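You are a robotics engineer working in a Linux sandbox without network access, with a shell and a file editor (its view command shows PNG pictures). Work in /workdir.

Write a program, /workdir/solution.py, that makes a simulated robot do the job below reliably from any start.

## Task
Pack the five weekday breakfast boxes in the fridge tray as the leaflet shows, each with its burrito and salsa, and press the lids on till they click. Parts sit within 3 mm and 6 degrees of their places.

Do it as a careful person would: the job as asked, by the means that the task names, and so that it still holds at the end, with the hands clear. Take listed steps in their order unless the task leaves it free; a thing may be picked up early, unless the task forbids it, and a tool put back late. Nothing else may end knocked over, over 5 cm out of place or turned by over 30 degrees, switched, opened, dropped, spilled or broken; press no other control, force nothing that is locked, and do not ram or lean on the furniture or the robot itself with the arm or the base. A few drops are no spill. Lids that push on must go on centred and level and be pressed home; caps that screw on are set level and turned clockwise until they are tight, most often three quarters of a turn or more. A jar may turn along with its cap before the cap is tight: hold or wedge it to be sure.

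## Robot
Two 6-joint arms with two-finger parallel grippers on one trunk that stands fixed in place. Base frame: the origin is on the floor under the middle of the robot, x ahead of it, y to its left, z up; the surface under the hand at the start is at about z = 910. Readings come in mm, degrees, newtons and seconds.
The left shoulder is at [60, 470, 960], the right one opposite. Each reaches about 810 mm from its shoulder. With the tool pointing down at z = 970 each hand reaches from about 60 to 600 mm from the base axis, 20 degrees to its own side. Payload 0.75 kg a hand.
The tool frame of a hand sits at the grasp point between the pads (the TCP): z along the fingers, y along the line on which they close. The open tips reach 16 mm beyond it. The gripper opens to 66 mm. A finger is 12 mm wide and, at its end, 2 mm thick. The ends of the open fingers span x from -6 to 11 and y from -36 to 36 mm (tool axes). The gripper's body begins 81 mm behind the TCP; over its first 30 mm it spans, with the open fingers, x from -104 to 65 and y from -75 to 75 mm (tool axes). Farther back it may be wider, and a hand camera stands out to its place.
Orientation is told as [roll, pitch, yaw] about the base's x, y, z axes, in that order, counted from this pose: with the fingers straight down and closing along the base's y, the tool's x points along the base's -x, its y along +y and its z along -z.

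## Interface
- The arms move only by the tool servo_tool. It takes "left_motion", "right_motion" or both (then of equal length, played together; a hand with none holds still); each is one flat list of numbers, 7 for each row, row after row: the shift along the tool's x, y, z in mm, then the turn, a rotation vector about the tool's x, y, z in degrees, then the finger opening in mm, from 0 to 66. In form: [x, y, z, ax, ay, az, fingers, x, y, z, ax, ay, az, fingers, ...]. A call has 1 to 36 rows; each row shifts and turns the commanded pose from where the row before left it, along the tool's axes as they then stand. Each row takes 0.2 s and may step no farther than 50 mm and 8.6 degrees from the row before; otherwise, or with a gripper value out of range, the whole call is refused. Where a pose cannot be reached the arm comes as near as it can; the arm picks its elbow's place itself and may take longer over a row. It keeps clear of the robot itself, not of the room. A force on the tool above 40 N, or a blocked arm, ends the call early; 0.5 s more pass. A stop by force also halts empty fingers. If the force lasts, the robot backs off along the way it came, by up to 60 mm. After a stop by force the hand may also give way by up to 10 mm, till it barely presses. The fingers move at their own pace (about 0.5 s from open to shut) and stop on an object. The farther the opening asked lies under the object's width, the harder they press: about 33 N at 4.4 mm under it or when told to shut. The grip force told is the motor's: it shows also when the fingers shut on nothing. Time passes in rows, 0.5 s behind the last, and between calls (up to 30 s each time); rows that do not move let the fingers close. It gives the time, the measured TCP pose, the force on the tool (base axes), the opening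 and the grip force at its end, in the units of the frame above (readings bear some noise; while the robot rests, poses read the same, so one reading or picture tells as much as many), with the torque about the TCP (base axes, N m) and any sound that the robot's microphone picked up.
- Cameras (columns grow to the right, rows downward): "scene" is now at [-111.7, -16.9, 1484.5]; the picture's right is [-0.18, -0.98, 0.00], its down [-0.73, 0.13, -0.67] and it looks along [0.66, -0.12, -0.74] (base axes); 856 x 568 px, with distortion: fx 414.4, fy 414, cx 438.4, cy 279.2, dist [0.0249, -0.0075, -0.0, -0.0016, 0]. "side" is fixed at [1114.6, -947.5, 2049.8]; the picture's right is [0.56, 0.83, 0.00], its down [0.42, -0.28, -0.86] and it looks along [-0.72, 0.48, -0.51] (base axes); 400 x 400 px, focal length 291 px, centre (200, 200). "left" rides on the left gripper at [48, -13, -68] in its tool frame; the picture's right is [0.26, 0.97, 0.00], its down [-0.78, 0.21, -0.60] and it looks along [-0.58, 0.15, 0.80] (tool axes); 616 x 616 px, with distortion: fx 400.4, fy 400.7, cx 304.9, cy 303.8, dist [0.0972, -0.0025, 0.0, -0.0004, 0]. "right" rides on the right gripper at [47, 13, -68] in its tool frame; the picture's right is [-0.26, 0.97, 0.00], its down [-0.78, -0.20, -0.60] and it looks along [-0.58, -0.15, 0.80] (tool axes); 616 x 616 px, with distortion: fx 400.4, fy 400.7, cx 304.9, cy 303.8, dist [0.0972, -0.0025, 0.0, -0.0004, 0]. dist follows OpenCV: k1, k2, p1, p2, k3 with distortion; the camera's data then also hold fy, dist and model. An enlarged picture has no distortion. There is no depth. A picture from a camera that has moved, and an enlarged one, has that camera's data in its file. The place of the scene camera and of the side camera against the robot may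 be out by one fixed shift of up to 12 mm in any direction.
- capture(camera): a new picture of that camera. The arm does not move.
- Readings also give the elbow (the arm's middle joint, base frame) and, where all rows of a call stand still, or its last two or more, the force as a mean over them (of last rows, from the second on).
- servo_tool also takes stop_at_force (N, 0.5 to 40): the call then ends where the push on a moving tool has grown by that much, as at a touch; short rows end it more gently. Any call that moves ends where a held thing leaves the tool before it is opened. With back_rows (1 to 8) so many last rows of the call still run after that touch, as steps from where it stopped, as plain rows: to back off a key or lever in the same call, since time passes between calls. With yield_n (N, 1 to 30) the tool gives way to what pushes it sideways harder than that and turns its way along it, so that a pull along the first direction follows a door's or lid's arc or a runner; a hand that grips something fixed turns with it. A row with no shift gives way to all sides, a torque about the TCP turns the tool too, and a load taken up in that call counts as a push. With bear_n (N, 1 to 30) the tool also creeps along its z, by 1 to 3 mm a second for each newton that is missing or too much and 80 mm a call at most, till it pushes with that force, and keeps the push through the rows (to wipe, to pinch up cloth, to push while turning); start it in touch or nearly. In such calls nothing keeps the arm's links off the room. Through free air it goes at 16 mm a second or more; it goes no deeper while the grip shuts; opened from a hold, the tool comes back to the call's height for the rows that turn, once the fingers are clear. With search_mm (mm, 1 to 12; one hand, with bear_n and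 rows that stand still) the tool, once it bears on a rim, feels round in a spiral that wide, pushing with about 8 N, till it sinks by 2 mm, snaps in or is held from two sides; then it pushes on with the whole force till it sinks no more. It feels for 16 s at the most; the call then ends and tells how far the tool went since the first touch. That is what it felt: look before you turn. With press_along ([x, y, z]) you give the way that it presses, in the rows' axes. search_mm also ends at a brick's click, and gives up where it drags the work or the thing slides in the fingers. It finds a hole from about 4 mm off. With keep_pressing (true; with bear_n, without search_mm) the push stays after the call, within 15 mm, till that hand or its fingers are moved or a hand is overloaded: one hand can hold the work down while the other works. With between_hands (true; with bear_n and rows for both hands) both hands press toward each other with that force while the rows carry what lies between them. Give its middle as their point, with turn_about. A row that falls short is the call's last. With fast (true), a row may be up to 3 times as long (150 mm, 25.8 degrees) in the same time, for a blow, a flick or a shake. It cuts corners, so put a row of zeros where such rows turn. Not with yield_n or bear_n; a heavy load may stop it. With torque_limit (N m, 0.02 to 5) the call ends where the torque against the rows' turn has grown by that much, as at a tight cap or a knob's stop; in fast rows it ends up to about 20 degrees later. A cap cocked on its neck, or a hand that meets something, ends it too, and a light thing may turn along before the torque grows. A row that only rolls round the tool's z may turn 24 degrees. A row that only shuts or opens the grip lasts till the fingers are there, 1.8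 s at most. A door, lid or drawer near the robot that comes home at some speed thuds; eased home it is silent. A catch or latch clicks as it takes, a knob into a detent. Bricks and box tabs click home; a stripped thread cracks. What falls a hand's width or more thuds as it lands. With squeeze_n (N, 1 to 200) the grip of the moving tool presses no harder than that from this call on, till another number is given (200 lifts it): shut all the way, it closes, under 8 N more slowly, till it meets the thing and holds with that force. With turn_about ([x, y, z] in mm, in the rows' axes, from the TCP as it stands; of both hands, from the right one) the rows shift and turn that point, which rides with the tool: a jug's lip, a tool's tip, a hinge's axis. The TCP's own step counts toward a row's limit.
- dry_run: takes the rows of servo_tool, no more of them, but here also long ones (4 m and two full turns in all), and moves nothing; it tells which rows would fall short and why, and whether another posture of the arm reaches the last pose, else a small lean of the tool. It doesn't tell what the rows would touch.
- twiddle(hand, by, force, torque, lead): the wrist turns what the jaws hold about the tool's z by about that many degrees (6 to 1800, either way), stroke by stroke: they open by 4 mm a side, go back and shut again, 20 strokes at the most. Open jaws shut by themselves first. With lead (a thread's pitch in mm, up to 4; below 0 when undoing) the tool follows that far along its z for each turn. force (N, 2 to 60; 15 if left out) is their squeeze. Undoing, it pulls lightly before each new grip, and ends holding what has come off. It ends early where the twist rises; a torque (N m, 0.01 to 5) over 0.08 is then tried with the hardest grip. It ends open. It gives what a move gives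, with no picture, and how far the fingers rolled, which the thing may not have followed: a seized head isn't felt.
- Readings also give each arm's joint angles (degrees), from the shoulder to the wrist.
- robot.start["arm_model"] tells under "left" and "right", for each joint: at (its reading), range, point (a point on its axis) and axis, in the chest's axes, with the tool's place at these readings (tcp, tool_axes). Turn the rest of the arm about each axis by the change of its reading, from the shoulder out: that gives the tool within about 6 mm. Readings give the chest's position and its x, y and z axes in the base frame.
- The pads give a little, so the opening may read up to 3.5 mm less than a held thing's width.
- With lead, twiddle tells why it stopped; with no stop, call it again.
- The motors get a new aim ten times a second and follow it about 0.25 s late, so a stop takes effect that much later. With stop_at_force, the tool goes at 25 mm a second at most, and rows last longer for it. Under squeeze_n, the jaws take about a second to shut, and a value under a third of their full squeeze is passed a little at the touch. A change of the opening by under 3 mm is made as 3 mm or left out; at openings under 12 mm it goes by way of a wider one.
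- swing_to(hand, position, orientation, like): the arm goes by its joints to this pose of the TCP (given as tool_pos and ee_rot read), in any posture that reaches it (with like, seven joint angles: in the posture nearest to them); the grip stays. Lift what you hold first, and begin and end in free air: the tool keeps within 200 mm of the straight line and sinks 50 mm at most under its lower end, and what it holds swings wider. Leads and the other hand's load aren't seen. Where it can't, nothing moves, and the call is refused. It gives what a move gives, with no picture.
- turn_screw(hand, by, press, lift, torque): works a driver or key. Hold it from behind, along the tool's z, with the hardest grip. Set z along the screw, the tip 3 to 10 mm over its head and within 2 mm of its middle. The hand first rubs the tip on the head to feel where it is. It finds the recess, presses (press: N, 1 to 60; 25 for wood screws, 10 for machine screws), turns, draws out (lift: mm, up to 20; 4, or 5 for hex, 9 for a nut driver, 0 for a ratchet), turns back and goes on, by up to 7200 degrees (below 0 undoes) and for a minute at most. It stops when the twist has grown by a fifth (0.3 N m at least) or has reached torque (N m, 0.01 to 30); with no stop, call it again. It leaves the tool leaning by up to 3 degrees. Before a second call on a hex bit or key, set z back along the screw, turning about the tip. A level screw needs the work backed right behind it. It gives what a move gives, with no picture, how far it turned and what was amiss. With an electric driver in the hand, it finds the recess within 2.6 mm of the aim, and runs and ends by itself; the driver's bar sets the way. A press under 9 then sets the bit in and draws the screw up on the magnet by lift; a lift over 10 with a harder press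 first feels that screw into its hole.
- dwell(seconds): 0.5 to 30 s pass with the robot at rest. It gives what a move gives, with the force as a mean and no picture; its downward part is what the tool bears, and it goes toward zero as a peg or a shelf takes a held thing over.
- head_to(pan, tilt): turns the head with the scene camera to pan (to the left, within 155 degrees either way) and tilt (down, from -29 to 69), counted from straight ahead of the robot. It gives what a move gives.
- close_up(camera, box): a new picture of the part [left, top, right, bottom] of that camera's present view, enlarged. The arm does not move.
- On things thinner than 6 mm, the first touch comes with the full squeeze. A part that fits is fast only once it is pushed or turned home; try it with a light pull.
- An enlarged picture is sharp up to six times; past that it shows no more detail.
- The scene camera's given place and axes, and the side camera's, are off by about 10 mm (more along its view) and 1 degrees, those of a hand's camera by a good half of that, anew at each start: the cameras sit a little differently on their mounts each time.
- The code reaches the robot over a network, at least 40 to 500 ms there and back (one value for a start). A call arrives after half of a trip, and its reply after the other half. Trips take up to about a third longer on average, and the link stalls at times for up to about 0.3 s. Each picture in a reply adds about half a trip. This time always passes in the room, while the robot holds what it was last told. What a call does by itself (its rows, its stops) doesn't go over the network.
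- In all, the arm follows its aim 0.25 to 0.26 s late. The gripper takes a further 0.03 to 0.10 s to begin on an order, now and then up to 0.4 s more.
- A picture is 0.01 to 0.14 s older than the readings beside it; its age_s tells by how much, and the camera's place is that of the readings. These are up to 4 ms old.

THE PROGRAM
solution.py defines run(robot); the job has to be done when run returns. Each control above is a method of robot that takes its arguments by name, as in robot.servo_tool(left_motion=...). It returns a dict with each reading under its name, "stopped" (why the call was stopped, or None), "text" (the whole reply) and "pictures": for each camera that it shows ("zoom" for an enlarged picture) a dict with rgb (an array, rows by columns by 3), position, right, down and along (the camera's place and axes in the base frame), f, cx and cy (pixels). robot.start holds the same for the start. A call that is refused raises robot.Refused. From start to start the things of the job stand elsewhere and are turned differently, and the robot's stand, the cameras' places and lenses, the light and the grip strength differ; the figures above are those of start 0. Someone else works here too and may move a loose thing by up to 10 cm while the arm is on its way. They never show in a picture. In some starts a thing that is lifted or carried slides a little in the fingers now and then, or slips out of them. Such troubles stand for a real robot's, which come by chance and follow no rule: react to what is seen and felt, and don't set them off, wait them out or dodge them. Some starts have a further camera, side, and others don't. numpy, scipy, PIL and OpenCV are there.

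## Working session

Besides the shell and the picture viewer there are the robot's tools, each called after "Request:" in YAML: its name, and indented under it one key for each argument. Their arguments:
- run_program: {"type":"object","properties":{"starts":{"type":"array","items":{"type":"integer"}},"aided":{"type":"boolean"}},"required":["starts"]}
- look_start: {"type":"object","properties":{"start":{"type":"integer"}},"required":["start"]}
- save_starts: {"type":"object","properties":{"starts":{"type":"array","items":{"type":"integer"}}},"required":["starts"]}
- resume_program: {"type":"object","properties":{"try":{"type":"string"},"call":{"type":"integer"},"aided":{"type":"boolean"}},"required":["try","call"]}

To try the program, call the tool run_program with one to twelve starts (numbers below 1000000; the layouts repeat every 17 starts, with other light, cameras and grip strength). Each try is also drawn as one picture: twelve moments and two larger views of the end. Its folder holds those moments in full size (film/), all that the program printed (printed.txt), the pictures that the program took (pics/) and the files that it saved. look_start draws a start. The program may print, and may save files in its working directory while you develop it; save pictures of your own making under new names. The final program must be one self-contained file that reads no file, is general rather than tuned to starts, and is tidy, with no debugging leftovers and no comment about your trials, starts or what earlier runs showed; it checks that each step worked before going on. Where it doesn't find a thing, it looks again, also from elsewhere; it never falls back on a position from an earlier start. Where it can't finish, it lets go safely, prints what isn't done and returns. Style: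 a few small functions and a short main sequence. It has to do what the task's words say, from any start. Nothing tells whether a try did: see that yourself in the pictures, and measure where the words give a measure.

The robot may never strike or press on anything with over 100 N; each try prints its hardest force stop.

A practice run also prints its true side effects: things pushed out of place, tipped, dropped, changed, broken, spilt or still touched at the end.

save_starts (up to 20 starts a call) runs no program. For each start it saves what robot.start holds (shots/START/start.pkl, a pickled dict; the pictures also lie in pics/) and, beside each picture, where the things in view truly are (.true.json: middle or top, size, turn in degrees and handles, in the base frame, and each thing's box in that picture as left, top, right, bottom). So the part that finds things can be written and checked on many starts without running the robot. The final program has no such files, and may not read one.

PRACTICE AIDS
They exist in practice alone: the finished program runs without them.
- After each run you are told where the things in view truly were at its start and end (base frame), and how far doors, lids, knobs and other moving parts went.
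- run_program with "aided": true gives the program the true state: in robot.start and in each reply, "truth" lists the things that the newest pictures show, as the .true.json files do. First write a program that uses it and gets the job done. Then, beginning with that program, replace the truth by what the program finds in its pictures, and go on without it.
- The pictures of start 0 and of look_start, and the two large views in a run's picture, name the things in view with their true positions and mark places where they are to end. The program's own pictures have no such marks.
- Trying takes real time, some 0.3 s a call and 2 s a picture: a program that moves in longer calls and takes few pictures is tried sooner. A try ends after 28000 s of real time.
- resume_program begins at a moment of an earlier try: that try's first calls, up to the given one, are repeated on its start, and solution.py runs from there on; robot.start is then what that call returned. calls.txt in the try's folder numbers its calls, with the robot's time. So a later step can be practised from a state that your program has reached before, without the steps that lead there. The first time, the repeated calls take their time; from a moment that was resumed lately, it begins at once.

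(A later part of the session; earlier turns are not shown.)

```bash
cd /workdir && wc -l p/*.py exp/*.py && cat build.sh
```

```text
   126 p/a_kin.py
    85 p/b_model.py
   143 p/c_view.py
   152 p/d_world.py
   172 p/e_find.py
   223 p/f_plan.py
   236 p/g_move.py
    63 p/h_look.py
   245 p/i_job.py
    11 exp/_r.py
    28 exp/arm.py
     8 exp/arm2.py
    28 exp/arm3.py
   114 exp/ba.py
   129 exp/ba2.py
    58 exp/base.py
   107 exp/dev.py
    35 exp/e1.py
    15 exp/e10.py
    16 exp/e11.py
    43 exp/e2.py
    14 exp/e3.py
    11 exp/e4.py
    11 exp/e5.py
    13 exp/e6.py
    11 exp/e7.py
    12 exp/e8.py
    50 exp/e9.py
    19 exp/fake.py
    65 exp/fing.py
    37 exp/job_sim.py
    21 exp/mkresume.py
    11 exp/moves.py
    44 exp/plan_sim.py
    16 exp/r1.py
    15 exp/r2.py
     3 exp/runfake.py
    16 exp/stat.py
    16 exp/stiff.py
     2 exp/sub.py
    15 exp/t2.py
    13 exp/t3.py
     8 exp/t4.py
    25 exp/t5.py
     2 exp/t6.py
    16 exp/t7.py
     9 exp/t8.py
     9 exp/t9.py
    69 exp/tray.py
  2590 total
#!/bin/bash
cd /workdir; cat p/[a-y]_*.py exp/dev.py "$@" > solution.py
```

```bash
cd /workdir && cat p/a_kin.py p/b_model.py p/c_view.py
```

```text
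"""Packs five breakfast boxes into the fridge tray: boxes, burritos, salsas, then the lids.

The hand cameras find every part and, in the same filter, calibrate the arms. A planner picks
grasps and hand-over places within reach, and every move is checked in a picture afterwards.
Lengths are in mm and angles in degrees. A part's frame lies in the middle of its underside,
with x along its length (in a box: toward the burrito's compartment) and z up.
"""
from functools import cache
from itertools import product

import cv2
import numpy as np
from scipy.spatial.transform import Rotation

# The leaflet, Monday to Friday.
DAYS = ['MON', 'TUE', 'WED', 'THU', 'FRI']
LEAFLET = {'box': ['red', 'orange', 'yellow', 'green', 'blue'],
           'burrito': ['red', 'green', 'red', 'green', 'red'],
           'cup': ['red', 'red', 'green', 'green', 'red'],
           'lid': ['clear'] * 5}

TABLE = 910.0
SIDE = {'left': 1, 'right': -1}
inv = np.linalg.inv
norm = np.linalg.norm


# ---------------------------------------------------------------- poses and kinematics

def turn(axis, angle):
    """Rotation matrices about axis 0, 1 or 2, for one angle or an array of them."""
    c, s = np.cos(np.radians(angle)), np.sin(np.radians(angle))
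    R = np.zeros(np.shape(angle) + (3, 3))
    i, j = (axis + 1) % 3, (axis + 2) % 3
    R[..., axis, axis], R[..., i, i], R[..., j, j], R[..., j, i], R[..., i, j] = 1, c, c, s, -s
    return R


def pose(position, R=np.eye(3)):
    T = np.zeros(np.broadcast_shapes(np.shape(position)[:-1], R.shape[:-2]) + (4, 4))
    T[..., :3, :3], T[..., :3, 3], T[..., 3, 3] = R, position, 1
    return T


def twist(v):
    return pose(v[:3], cv2.Rodrigues(np.radians(v[3:]))[0])


def untwist(T):
    return np.r_[T[:3, 3], Rotation.from_matrix(T[:3, :3]).as_rotvec(degrees=True)]


def apply(T, points):
    return points @ np.swapaxes(T[..., :3, :3], -1, -2) + T[..., None, :3, 3]


def raised(T, height):
    return pose([0, 0, height]) @ T


def heading(T):
    return np.degrees(np.arctan2(T[1, 0], T[0, 0]))


def wrap(angle, period=360):
    return (angle + period / 2) % period - period / 2


DOWN = np.diag([-1.0, 1.0, -1.0])
FLANGE = turn(1, -90) @ DOWN
UPPER_ARM, FOREARM, HAND = np.array([60.0, 0, 300]), 300.0, 199.7


def shoulder(hand):
    return np.array([60.0, 470 * SIDE[hand], 960])


def chain(hand, q):
    """The tool's pose at joint angles q, with the joints' axes and points on them."""
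    s = SIDE[hand]
    links = [(2, -s, 0, np.zeros(3)), (1, 1, 0, UPPER_ARM), (1, 1, -90, [FOREARM, 0, 0]),
             (0, -s, 0, np.zeros(3)), (1, 1, 0, np.zeros(3)), (0, -s, 0, [HAND, 0, 0])]
    R, p, axes, points = np.eye(3), shoulder(hand), [], []
    for angle, (axis, sense, zero, link) in zip(q, links):
        axes.append(sense * R[:, axis])
        points.append(p)
        R = R @ turn(axis, sense * angle + zero)
        p = p + R @ link
    return pose(p, R @ FLANGE), np.array(axes), np.array(points)


def forward(hand, q):
    return chain(hand, q)[0]


def wrist(hand, T):
    return T[..., :3, 3] - HAND * T[..., :3, 2] - shoulder(hand)


def inverse(hand, T):
    """Joint angles (elbow up) for one pose or many; out of reach, the arm is stretched."""
    s, w, upper = SIDE[hand], wrist(hand, T), norm(UPPER_ARM)
    d = np.minimum(norm(w, axis=-1), upper + FOREARM - 0.01)
    azimuth = np.degrees(np.arctan2(w[..., 1], w[..., 0]))
    rise = np.degrees(np.arctan2(w[..., 2], np.hypot(w[..., 0], w[..., 1])))
    a = np.degrees(np.arccos((upper ** 2 + d ** 2 - FOREARM ** 2) / (2 * upper * d)))
    b = np.degrees(np.arccos((FOREARM ** 2 + d ** 2 - upper ** 2) / (2 * FOREARM * d)))
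    lift = np.degrees(np.arctan2(UPPER_ARM[2], UPPER_ARM[0])) - rise - a
    M = np.swapaxes(turn(2, azimuth) @ turn(1, b - rise), -1, -2) @ T[..., :3, :3] @ FLANGE.T
    angles = np.degrees([-s * np.arctan2(M[..., 1, 0], -M[..., 2, 0]), np.arccos(M[..., 0, 0].clip(-1, 1)),
                         -s * np.arctan2(M[..., 0, 1], M[..., 0, 2])])
    return np.stack([-s * azimuth, lift, b - rise + 90 - lift, *angles], -1)


def attitude(yaw, tilt, roll=0):
    """A tool pointing down, its camera toward yaw, and its tip tilted that way too."""
    return turn(2, yaw) @ turn(0, roll) @ turn(1, -np.asarray(tilt)) @ np.diag([1.0, -1, -1])


def joints(reply, hand):
    """The joint readings, averaged with those that the tool's reading implies."""
    q = np.delete(reply[hand + '_joint angles'], 2)
    R = Rotation.from_euler('xyz', reply[hand + '_ee_rot'], degrees=True).as_matrix() @ DOWN
    return q + wrap(inverse(hand, pose(reply[hand + '_tool_pos'], R)) - q).clip(-0.1, 0.1) / 2


# ---------------------------------------------------------------- the parts and their edges

# Weights of red, green and blue that make a part stand out from its surroundings.
HUES = {'red': (1, -.5, -.5), 'orange': (1, -.1, -.9), 'yellow': (.55, .45, -1), 'green': (-.7, 1.4, -.7),
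        'blue': (-.8, -.2, 1), 'clear': (-4, 0, 4), 'bright': (1, 1, 1), 'dark': (-.3, -.3, -.3)}
# Half length, half width and height.
SIZE = {'tray': (103.5, 215, 15), 'box': (83, 29, 32), 'burrito': (51, 20.6, 42.3), 'cup': (21.3, 21.3, 40),
        'lid': (86.5, 32.5, 28)}
# Outlines: a core's half length and width, and how far the wall stands out from it at each height.
OUTLINE = {'box': ((77, 23), [(3.1, 0), (5.95, 31)]),
           'cup': ((0, 0), [(21.2, 35), (21.3, 39.8)]),
           'lid': ((77, 23), [(8.5, 0), (9.55, 9), (5.45, 26.9)])}
PITCH, LABELS, DIVIDER, BAND = 86.0, (-99.5, -78.4), -31.0, 16.7


def line(start, end, inward, hue, count):
    """Edge samples: rows of point, direction, the side where the hue is stronger, and the hue."""
    start, end = np.array(start, float), np.array(end, float)
    points = start + (np.arange(count)[:, None] + .5) / count * (end - start)
    return np.hstack([points, np.tile([*(end - start), *inward, *HUES[hue]], (count, 1))])


def finger_edges(opening):
    edges = []
    for s in (1, -1):
        a, b, c, d, e = [(x, s * (opening / 2 + y), z) for x, y, z in [
            (7.4, -.17, 16.2), (-2.3, -.17, 16.2), (7.4, 2.3, 16.2), (13.8, 15.5, -15), (-22.5, 5.5, -40)]]
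        edges += [line(a, b, (0, s, 0), 'dark', 6), line(c, d, (-1, 0, 0), 'dark', 16),
                  line(b, e, (0, s, 0), 'dark', 20)]
    return np.vstack(edges)


def tray_edges(eye):
    edges = [line((101.9, -212, 15), (101.9, 212, 15), (-1, 0, 0), 'dark', 40)]
    edges += [line((-100, s * 214.8, 15), (100, s * 214.8, 15), (0, -s, 0), 'dark', 20)
              for s in (1, -1) if s * eye[1] < 214]
    for day, hue in enumerate(LEAFLET['box']):
        y = (2 - day) * PITCH
        edges.append(line((93.6, y - 28, 15), (93.6, y + 28, 15), (1, 0, 0), 'bright', 8))
        for s, x in zip((1, -1), LABELS):
            edges += [line((x, y - 27, 15.5), (x, y + 27, 15.5), (s, 0, 0), hue, 12),
                      line((-97, y + s * 29.07, 15.5), (-81, y + s * 29.07, 15.5), (0, -s, 0), hue, 6),
                      line((-71, y + s * 31, 15), (89, y + s * 31, 15), (0, s, 0), 'bright', 16)]
    return np.vstack(edges)


def outline_edges(kind, hue, eye):
    """The silhouette of a box, cup or lid, as seen from the point eye of its own frame."""
    (length, width), profile = OUTLINE[kind]
    if length:
        sides = [(x, s * width, 0, s) for s in (1, -1) for x in np.linspace(-length, length, 32)]
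        ends = [(s * length, y, s, 0) for s in (1, -1) for y in np.linspace(-width, width, 16)]
        core, out = np.hsplit(np.array(sides + ends), 2)
    else:
        out = turn(2, np.arange(0, 360, 7.5))[:, :2, 0]
        core = 0 * out
    offset, height = np.array(profile).T
    spread = (((core - eye[:2]) * out).sum(1)[:, None] + offset) / np.maximum(eye[2] - height, 1)
    ring, zero = spread.argmax(1), 0 * out[:, 0]
    return np.c_[core + offset[ring, None] * out, height[ring], out[:, 1], -out[:, 0], zero, -out, zero,
                 np.tile(HUES[hue], (len(out), 1))]


def burrito_edges(hue, eye):
    """The outline of the tape round a burrito, whose section is a well-rounded square."""
    a = np.radians(np.arange(-178, 180, 4))
    radius = (abs(np.sin(a)) ** 2.73 + abs(np.cos(a)) ** 2.73) ** (-1 / 2.73)
    y, z = 20.6 * radius * np.sin(a), 21.2 + 21.1 * radius * np.cos(a)
    spread = (y - eye[1]) / np.maximum(eye[2] - z, 1)
    first, last = spread.argmin(), spread.argmax()
    sides = [line((-15, y[i], z[i]), (15, y[i], z[i]), (0, -y[i], 21 - z[i]), hue, 14) for i in (first, last)]
    return np.vstack(sides + [[s * BAND, y[i], z[i], 0, y[i + 1] - y[i - 1], z[i + 1] - z[i - 1], -s, 0, 0, *HUES[hue]]
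                              for s in (1, -1) for i in range(first + 4, last - 3, 2)])


def part_edges(kind, hue, eye):
    if kind == 'tray':
        return tray_edges(eye)
    if kind == 'burrito':
        return burrito_edges(hue, eye)
    divider = [line((DIVIDER + s * 1.55, -22, 27.7), (DIVIDER + s * 1.55, 22, 27.7), (-s, 0, 0), 'bright', 10)
               for s in (1, -1) if kind == 'box' and s * (eye[0] - DIVIDER) < 10]
    return np.vstack([outline_edges(kind, hue, eye)] + divider)


# ---------------------------------------------------------------- measuring in a picture

def sample(image, uv, method=cv2.INTER_LINEAR):
    uv = uv.astype(np.float32)
    return cv2.remap(image, uv[..., 0], uv[..., 1], method)


class View:
    """A picture from a hand camera, with the arm's readings beside it."""

    def __init__(self, shot, reply, hand):
        self.lens = shot['pictures'][hand]
        self.hand, self.q, self.opening = hand, joints(reply, hand), reply[hand + '_opening']
        self.rgb = cv2.GaussianBlur(self.lens['rgb'].astype(np.float32), (0, 0), 0.7)
        self.free = np.pad(np.ones(np.subtract(self.rgb.shape[:2], 12), np.uint8), 6)
        self.slopes = {}

    def project(self, points):
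        """Pixels of points in the camera's frame; those beside or behind it land far outside."""
        lens, (k1, k2, p1, p2, k3) = self.lens, self.lens['dist']
        depth = np.maximum(points[..., 2], norm(points[..., :2], axis=-1) / 3 + 1e-6)
        x, y = points[..., 0] / depth, points[..., 1] / depth
        r = np.minimum(x * x + y * y, 1.5)
        radial = 1 + r * (k1 + r * (k2 + r * k3))
        return np.stack([lens['f'] * (x * radial + 2 * p1 * x * y + p2 * (r + 2 * x * x)) + lens['cx'],
                         lens['fy'] * (y * radial + 2 * p2 * x * y + p1 * (r + 2 * y * y)) + lens['cy']], -1)

    def hide(self, mask, points, margin):
        """Clears the convex hull of points in the camera's frame from a mask."""
        hull = cv2.convexHull(self.project(points).round().astype(np.int32))
        cv2.fillConvexPoly(mask, hull, 0)
        cv2.polylines(mask, [hull], True, 0, 2 * margin + 1)

    def hide_fingers(self, tool):
        blade = [(7.4, -.2, 16.2), (-2.3, -.2, 16.2), (7.4, 2.3, 16.2), (18, 24, -35), (-22.5, 5.5, -40),
                 (-36, 7, -70), (-20, 30, -60)]
        root = [(x, y, z) for x, z in ((15, -27), (18, -60), (-20, -60)) for y in (8, 50)]
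        for corners, s in product((blade, root), (1, -1)):
            self.hide(self.free, apply(tool, np.add(corners, [0, self.opening / 2, 0]) * [1, s, 1]), 7)
        self.slopes = {}

    def slope(self, blur):
        """The colour gradients along columns and rows, relative to the brightness."""
        if blur not in self.slopes:
            weight = cv2.GaussianBlur(self.free.astype(np.float32), (0, 0), blur)[..., None] + 1e-6
            smooth = cv2.GaussianBlur(self.rgb * self.free[..., None], (0, 0), blur) / weight
            scale = blur / 8 * self.free[..., None] / (smooth.mean(2, keepdims=True) + 15)
            self.slopes[blur] = [cv2.Sobel(smooth, -1, *order) * scale for order in ((1, 0), (0, 1))]
        return self.slopes[blur]

    def trace(self, edges, T):
        """Where edge samples lie in the picture, their outward normals, and how a twist moves them."""
        points = edges[:, :3]
        steps = [edges[:, 3:6] / norm(edges[:, 3:6], axis=1)[:, None], edges[:, 6:9]]
        steps += [0 * points + e for e in np.eye(3)] + [np.radians(np.cross(e, points)) for e in np.eye(3)]
        uv = self.project(apply(T, points))
        moves = (self.project(apply(T, points + 0.01 * np.array(steps))) - uv) / 0.01
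        normal = moves[0][:, ::-1] * [1, -1] / (norm(moves[0], axis=1)[:, None] + 1e-9)
        normal *= -np.sign((normal * moves[1]).sum(1))[:, None]
        return uv, normal, moves[2:].transpose(1, 2, 0)

    def shows(self, uv):
        column, row = uv.round().clip(0, len(self.free) - 1).astype(int).T
        return self.free[row, column] > 0

    def contrast(self, uv, normal, hues, reach):
        """How much each hue falls off outward, at each pixel within reach along the normals."""
        across = uv[:, None] + np.arange(-reach - 1, reach + 2)[:, None] * normal[:, None]
        along = normal[:, None, ::-1] * [1, -1]
        strip = sum(sample(self.rgb, across + k * along) for k in (-5, -3, -1, 1, 3, 5)) / 6
        level = (strip * hues[:, None]).sum(2)
        return (level[:, :-2] - level[:, 2:]) / (strip.mean((1, 2))[:, None] + 15)

    def nearest_edges(self, uv, normal, hues, reach):
        """The shift along each normal to the likeliest edge; NaN where there is none."""
        c = self.contrast(uv, normal, hues, reach)
        left, middle, right = c[:, :-2], c[:, 1:-1], c[:, 2:]
        shifts = np.arange(1 - reach, reach)
        merit = middle * ((middle >= left) & (middle > right) & (middle > .05)) * np.exp(-(shifts / reach) ** 2)
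        at = np.arange(len(c)), merit.argmax(1)
        fine = (left[at] - right[at]) / np.minimum(left[at] - 2 * middle[at] + right[at], -1e-6) / 2
        shift = shifts[at[1]] + fine.clip(-.5, .5)
        return np.where((merit[at] > 0) & self.shows(uv + shift[:, None] * normal), shift, np.nan)


def search_edges(view, edges, T, spread):
    """The twist, drawn from the covariance spread, that lays the edges best on the picture."""
    uv, normal, motion = view.trace(edges, T)
    near = np.flatnonzero((abs(uv - 308) < 340).all(1))
    near = near[::len(near) // 100 + 1]
    best, root = np.zeros(6), np.linalg.cholesky(spread)
    if len(near) == 0:
        return best
    uv, normal, motion, hues = uv[near], normal[near], motion[near], edges[near, 9:]
    pixels = np.median(norm(motion @ root, axis=(1, 2)))
    for blur, scale in ((5, 1.4), (3, .45), (2, .15)):
        if pixels * scale < blur / 2:
            continue
        draws = best + scale * np.random.default_rng(0).normal(size=(3000, 6)) @ root.T
        draws[0] = best
        at = uv + np.einsum('nij,dj->dni', motion, draws, optimize=True)
        fall = -sum(np.einsum('dnc,nc->dn', sample(slope, at, cv2.INTER_NEAREST), hues * normal[:, [i]])
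                    for i, slope in enumerate(view.slope(blur)))
        score = fall.clip(0, .12).mean(1) - 3e-4 * (np.linalg.solve(root, draws.T) ** 2).sum(0)
        best = draws[score.argmax()]
    return best


class Fit:
    """A pose fitted to a picture: T in the camera's frame, and how well the picture supports it."""

    def __init__(self, view, model, T, spread):
        """model(T) gives the edges that can be seen at a pose; spread is the covariance about T."""
        prior, stiffness = T, np.pad(inv(spread), (0, 1)) + np.diag([0] * 6 + [4])
        self.T, self.seen, self.match = T @ twist(search_edges(view, model(T), T, spread)), 0, 0
        for reach in (8, 5, 4):
            edges = model(self.T)
            uv, normal, motion = view.trace(edges, self.T)
            keep = view.shows(uv)
            self.seen = keep.sum()
            if self.seen < 10:
                self.match = 0
                return
            shift = view.nearest_edges(uv[keep], normal[keep], edges[keep, 9:], reach)
            found, shift = np.isfinite(shift), np.nan_to_num(shift)
            # The last column lets all edges swell or shrink a little, as blur makes them do.
            A = np.c_[np.einsum('ni,nij->nj', normal[keep], motion[keep]), np.ones(self.seen)]
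            offset, step = np.r_[untwist(inv(prior) @ self.T), 0], np.zeros(7)
            for scale in (reach / 2, reach / 4, reach / 4, reach / 5):
                weight = 2 * found / (1 + ((shift - A @ step) / scale) ** 2) ** 2
                step = np.linalg.solve(A.T * weight @ A + stiffness, A.T * weight @ shift - stiffness @ offset)
            self.T = self.T @ twist(step[:6])
        residual = shift - A @ step
        self.edges, self.good = edges[keep], found & (abs(residual) < 1.5)
        self.match, self.share = self.good.mean(), self.seen / len(edges)
        ends = self.good[abs(self.edges[:, 6]) == 1]
        if len(ends) >= 8 and ends.mean() < .3:     # long sides alone also fit a part that has slid along them
            self.match = min(self.match, .35)
        H = A.T * weight @ A
        self.information = H[:6, :6] - np.outer(H[:6, 6], H[6, :6]) / (H[6, 6] + 4)
        self.pull = A[:, :6].T * weight @ residual
```

```bash
cd /workdir && cat p/d_world.py p/e_find.py
```

```text
# ---------------------------------------------------------------- what is known of arms and parts

MOUNT = {hand: pose([47.5, -12.6 * s, -67.9], Rotation.from_matrix(
    [[.2558 * s, -.776, -.5766], [.9667, .2053 * s, .1527 * s], [0, -.5965, .8026]]).as_matrix())
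    for hand, s in SIDE.items()}
# An arm's errors, as standard deviations: of its joint readings, of its shoulder's place, of its
# camera's mount, and a passing error of its tool.
ARM_DOUBT = np.array([[1, .4, .5, 3, 2, 2], [4, 3, 1.5, .25, .25, .01], [4, 4, 4, .4, .4, .4],
                      [.5, .5, .5, .12, .12, .12]])
MODEL_DOUBT = np.array([.2, .2, .5, .25, .25, .1])


def resting(shift, yaw):
    """The doubt about a part that stands on something."""
    return np.array([shift, shift, .3, .2, .2, yaw])


class Part:
    def __init__(self, kind, hue, index):
        self.kind, self.hue, self.index = kind, hue, index
        self.base = None      # its pose when last set: in the room, or in the tool of the hand that holds it
        self.hand = None
        self.day = None       # the day whose place it fills
        self.shut = False     # a lid: whether it has clicked

    def __str__(self):
        return f'{self.hue} {self.kind}'


class World:
    """A Kalman filter over the errors of both arms and the poses of all parts."""

    def __init__(self):
        names = [('tray', 'grey')] + [(kind, hue) for kind, hues in LEAFLET.items() for hue in hues]
        self.parts = [Part(kind, hue, 48 + 6 * i + np.arange(6)) for i, (kind, hue) in enumerate(names)]
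        self.tray = self.parts[0]
        self.arm = dict(zip(SIDE, np.arange(48).reshape(2, 4, 6)))
        self.x = np.zeros(48 + 6 * len(names))
        self.P = np.diag(np.r_[ARM_DOUBT.flat, ARM_DOUBT.flat, np.ones(6 * len(names))] ** 2)
        self.last_q = {hand: np.zeros(6) for hand in SIDE}
        self.leaflet = (-260, 260)

    def known(self):
        return [part for part in self.parts if part.base is not None]

    def standing(self):
        return [part for part in self.known() if part.hand is None]

    def put(self, part, T, doubt, hand=None):
        part.base, part.hand = T, hand
        self.x[part.index] = self.P[part.index] = self.P[:, part.index] = 0
        self.loosen(part, doubt)

    def loosen(self, part, doubt):
        """Allows for a move of the part: doubt is per axis, or a root of the covariance."""
        root = np.diag(doubt) if np.ndim(doubt) == 1 else doubt
        self.P[np.ix_(part.index, part.index)] += root @ root.T

    def pose(self, part):
        return part.base @ twist(self.x[part.index])

    def errors(self, hand):
        offsets, foot, _, passing = self.x[self.arm[hand]]
        return offsets, pose(shoulder(hand)) @ twist(foot) @ pose(-shoulder(hand)), twist(passing)

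    def tool(self, hand, q):
        """Where the tool truly is when the joints read q."""
        offsets, foot, passing = self.errors(hand)
        return foot @ forward(hand, q + offsets) @ passing

    def aim(self, hand, T):
        """What the joints read when the tool truly is at T."""
        offsets, foot, passing = self.errors(hand)
        return wrap(inverse(hand, inv(foot) @ T @ inv(passing)) - offsets)

    def wrist(self, hand, T):
        return wrist(hand, inv(self.errors(hand)[1]) @ T)

    def mount(self, hand):
        return MOUNT[hand] @ twist(self.x[self.arm[hand][2]])

    def camera(self, view):
        return self.tool(view.hand, view.q) @ self.mount(view.hand)

    def relative(self, view, part):
        """The pose of a part (None: the tool) in the camera's frame."""
        if part is None:
            return inv(self.mount(view.hand))
        return inv(self.mount(view.hand) if part.hand else self.camera(view)) @ self.pose(part)

    def jacobian(self, view, part):
        back, J = inv(self.relative(view, part)), np.zeros((6, len(self.x)))
        for i in np.r_[self.arm[view.hand].flat, part.index if part else []].astype(int):
            self.x[i] += 1e-3
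            D = back @ self.relative(view, part) * 1e3
            self.x[i] -= 1e-3
            J[:, i] = *D[:3, 3], *np.degrees([D[2, 1], D[0, 2], D[1, 0]])
        return J

    def arrive(self, view):
        """Lets the tool's passing error fade with the way that the arm has come."""
        passing = self.arm[view.hand][3]
        keep = np.exp(-norm(view.q - self.last_q[view.hand]) / 40)
        self.x[passing] *= keep
        self.P[passing] *= keep
        self.P[:, passing] *= keep
        self.P[passing, passing] += (1 - keep ** 2) * ARM_DOUBT[3] ** 2
        self.last_q[view.hand] = view.q

    def unhidden(self, view, part, edges, T):
        """Leaves out the edges that other parts hide."""
        points, keep = apply(T, edges[:, :3]), np.ones(len(edges), bool)
        if part.kind == 'box' and part.hand is None and self.pose(part)[2, 3] > TABLE + 3:
            keep = edges[:, 2] > 0
        for other in self.known():
            if other in (part, self.tray) or other.hand not in (None, view.hand):
                continue
            back = inv(self.relative(view, other))
            eye, ends = back[:3, 3], apply(back, points)
            high = np.add(SIZE[other.kind], [1, 1, 0])
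            bounds = (np.array([high * [-1, -1, 0], high])[:, None] - eye) / (ends - eye + 1e-9)
            enter, leave = bounds.min(0).max(1), bounds.max(0).min(1)
            keep &= (enter > leave) | (enter > 1) | (leave < 0)
        return edges[keep]

    def spread(self, view, part):
        """The covariance of the part's pose as this camera sees it."""
        J = self.jacobian(view, part)
        return J @ self.P @ J.T

    def fit(self, view, part):
        def model(T):
            if part is None:
                return finger_edges(view.opening)
            edges = part_edges(part.kind, part.hue, inv(T)[:3, 3])
            if part.kind == 'lid' and part.hand:      # it gives in the grip
                edges[:, 1] *= min(view.opening / 57.2, 1)
            return self.unhidden(view, part, edges, T)
        return Fit(view, model, self.relative(view, part), self.spread(view, part) + np.diag(MODEL_DOUBT ** 2))

    def absorb(self, view, part, fit):
        soften = inv(np.eye(6) + fit.information * MODEL_DOUBT ** 2)
        information, start = soften @ fit.information, self.x.copy()
        for _ in range(2):
            J = self.jacobian(view, part)
            surprise = untwist(inv(self.relative(view, part)) @ fit.T) + J @ (self.x - start)
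            gain = self.P @ J.T @ inv(np.eye(6) + information @ J @ self.P @ J.T)
            self.x = start + gain @ (information @ surprise + soften @ fit.pull)
        self.P = self.P - gain @ information @ J @ self.P
        self.P = (self.P + self.P.T) / 2


# ---------------------------------------------------------------- finding parts

HUE_RANGE = {'red': (-12, 13), 'orange': (14, 34), 'yellow': (37, 62), 'green': (105, 150), 'blue': (211, 232)}
# The coloured patch of each kind: half length, half width and the height at which to look for it.
PATCH = {'tray': (10.6, 29, 15), 'box': (83, 29, 18), 'burrito': (BAND, 21, 33), 'cup': (18, 18, 38),
         'lid': (86, 32, 14)}
CELL = 2.0
COUNTER = (255, 870)


def corners(kind):
    length, width, height = SIZE[kind]
    return np.array([(x, y, z) for x in (length, -length) for y in (width, -width) for z in (0, height)])


def colour_map(view, hue):
    angle, saturation, value = cv2.split(cv2.cvtColor(view.rgb, cv2.COLOR_RGB2HSV))
    if hue == 'clear':
        blueness = 8 * (view.rgb[..., 2] - view.rgb[..., 0]) / (view.rgb.mean(2) + 15)
        return np.where(saturation < .35, blueness, np.median(blueness[saturation < .35]))
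    low, high = HUE_RANGE[hue]
    return ((saturation - .33) / .12).clip(0, 1) * ((angle - low) % 360 < high - low) * (value > 20)


def patches(world, view, kind, hue, mask):
    """Where a patch of this kind and hue stands out in a plan view of the picture, best first."""
    length, width, height = PATCH[kind]
    camera, n = world.camera(view), 321
    axis = camera[:3, 2]
    centre = camera[:3, 3] + axis * (camera[2, 3] - TABLE - height) / max(-axis[2], .7)
    steps = (np.arange(n) - n // 2) * CELL
    grid = np.stack(np.broadcast_arrays(centre[0] + steps, centre[1] + steps[:, None], TABLE + height), -1)
    uv = view.project(apply(inv(camera), grid))
    seen = sample(mask, uv, cv2.INTER_NEAREST).astype(np.float32)
    plan = np.dstack([sample(colour_map(view, hue), uv) * seen, seen])
    if hue != 'clear' and plan[..., 0].sum() * CELL ** 2 < length * width:
        return []
    best, yaws = np.zeros((n, n), np.float32), np.zeros((n, n))
    for yaw in [0] if kind == 'cup' else range(0, 180, 5):
        M = cv2.getRotationMatrix2D((n // 2, n // 2), yaw, 1)
        turned = cv2.warpAffine(plan, M, (n, n))
        sizes = [tuple(2 * round((half + rim) / CELL) + 1 for half in (length, width)) for rim in (-1, 3, 11)]
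        inner, gap, outer = [cv2.boxFilter(turned, -1, size, normalize=False) for size in sizes]
        ring, share = outer - gap, inner[..., 1] / np.prod(sizes[0])
        score = (inner[..., 0] / (inner[..., 1] + 10) - ring[..., 0] / (ring[..., 1] + 10)) * share ** .5
        score = cv2.warpAffine(score * (share > .5), M, (n, n), flags=cv2.WARP_INVERSE_MAP | cv2.INTER_LINEAR)
        yaws[score > best], best = yaw, np.maximum(score, best)
    found, best = [], best * (grid[..., 0] > COUNTER[0])
    while best.max() > .3 and len(found) < 6:
        at = np.unravel_index(best.argmax(), best.shape)
        found.append(pose([*grid[at][:2], TABLE], turn(2, yaws[at])))
        local = abs(apply(inv(found[-1]), grid))
        best[(local[..., 0] < length + 15) & (local[..., 1] < width + 15)] = 0
    return found


def tray_guesses(world, view, mask):
    """Tray poses from pairs of day labels."""
    labels = [(day, T[:3, 3]) for day, hue in enumerate(LEAFLET['box'])
              for T in patches(world, view, 'tray', hue, mask)[:2]]
    for first, a in labels:
        for second, b in labels:
            if second > first and abs(norm(a - b) / (second - first) / PITCH - 1) < .1:
                R = turn(2, np.degrees(np.arctan2(*(a - b)[1::-1])) - 90)
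                yield pose((a + b) / 2 - R @ [np.mean(LABELS), (2 - (first + second) / 2) * PITCH, 0], R)


def foil(world, view, fit):
    """How much both ends of a supposed burrito look like crinkled foil."""
    x, y = np.meshgrid(np.arange(25, 44, 1.5), np.arange(-13, 14, 1.5))
    scores = []
    for s in (1, -1):
        uv = view.project(apply(fit.T, np.stack([s * x, y, 21 + np.sqrt(21 ** 2 - y * y)], -1)))
        if view.shows(uv.reshape(-1, 2)).mean() > .9:
            rgb = sample(view.rgb, uv)
            grey = rgb.min(2) > .6 * rgb.max(2)
            scores.append((abs(np.diff(np.log(rgb.mean(2) + 15), axis=1)) * grey[:, 1:]).mean())
    return min(scores, default=0)


def saturation(view, fit):
    """How strongly coloured the inside of a supposed lid is."""
    uv = view.project(apply(fit.T, hull_points('lid') * [.8, .6, 0] + [0, 0, 14]))
    rgb = sample(view.rgb, uv[None, view.shows(uv)])[0] + 5
    return np.median(1 - rgb.min(1) / rgb.max(1))


def merit(world, view, part, fit):
    """How well a fit shows this part; zero if it does not."""
    if fit.match < .72 or fit.share < (.25 if part.kind == 'tray' else .55):
        return 0
    if part.kind == 'burrito':
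        return fit.match + 5 * foil(world, view, fit)
    if part.kind == 'lid' and saturation(view, fit) > .3:
        return 0
    if part.kind in ('box', 'lid'):
        divider = fit.edges[:, 9:].min(1) > 0
        sides = [fit.good[(fit.edges[:, axis] == s) & ~divider] for axis in (6, 7) for s in (1, -1)]
        shown = [side.mean() for side in sides if len(side) >= 6]
        if len(shown) < 3 or min(shown) < .4 or (part.kind == 'box' and fit.good[divider].sum() < 7):
            return 0
    return fit.good.sum()


def adopt(world, view, part, guesses):
    """Takes the best of some guessed poses as the part's, if the picture bears it out."""
    best = (0, None, None)
    for T in guesses:
        world.put(part, T, resting(4, 4))
        fit = world.fit(view, part)
        best = max(best, (merit(world, view, part, fit), T, fit), key=lambda entry: entry[0])
    part.base = None
    if best[0]:
        world.put(part, best[1], resting(100, 30))
        world.absorb(view, part, best[2])
    return best[0] > 0


def discover(world, view):
    """Looks in the unexplained part of a picture for the parts whose place is unknown."""
    for kind, hue in dict.fromkeys((part.kind, part.hue) for part in world.parts if part.base is None):
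        mask = view.free.copy()
        for other in world.known():
            if other.hand in (None, view.hand) and (other is not world.tray or kind == 'lid'):
                view.hide(mask, apply(world.relative(view, other), corners(other.kind)), 0)
        if kind == 'tray':
            adopt(world, view, world.tray, tray_guesses(world, view, mask))
            continue
        for T in patches(world, view, kind, hue, mask):
            missing = [p for p in world.parts if (p.kind, p.hue) == (kind, hue) and p.base is None]
            turns = {'box': (0, 180), 'burrito': (0, 90)}.get(kind, (0,))
            if missing:
                adopt(world, view, missing[0], [T @ pose([0, 0, 0], turn(2, a)) for a in turns])


def track(world, view, part):
    """Updates a known part from a picture; if it is plainly not there, its place becomes unknown."""
    uv = view.project(apply(world.relative(view, part), corners(part.kind)))
    if part.hand not in (None, view.hand) or (uv.max(0) < 0).any() or (uv.min(0) > 616).any():
        return None
    fit = world.fit(view, part)
    if fit.seen < 20:
        return None
    loose = part is not world.tray and part.hand is None and part.day is None
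    if fit.match < .8 and loose:
        before = world.P.copy()
        world.loosen(part, resting(6, 4))
        moved = world.fit(view, part)
        if moved.match > max(.75, fit.match + .15) and moved.share > .4:
            fit = moved
        else:
            world.P = before
    if fit.match > .6:
        world.absorb(view, part, fit)
    elif fit.match < .4 and fit.share > .6 and loose:
        part.base = None
    return fit


def observe(world, view):
    """Updates the world from one picture, and gives the fits of the parts that it shows."""
    world.arrive(view)
    if np.trace(world.spread(view, None)[:3, :3]) > .3:
        fit = world.fit(view, None)
        if fit.match > .85:
            world.absorb(view, None, fit)
    view.hide_fingers(world.relative(view, None))
    fits = {part: track(world, view, part) for part in world.known() if part.day is None or part.kind == 'box'}
    discover(world, view)
    return {part: fit for part, fit in fits.items() if fit and fit.match > .6}
```

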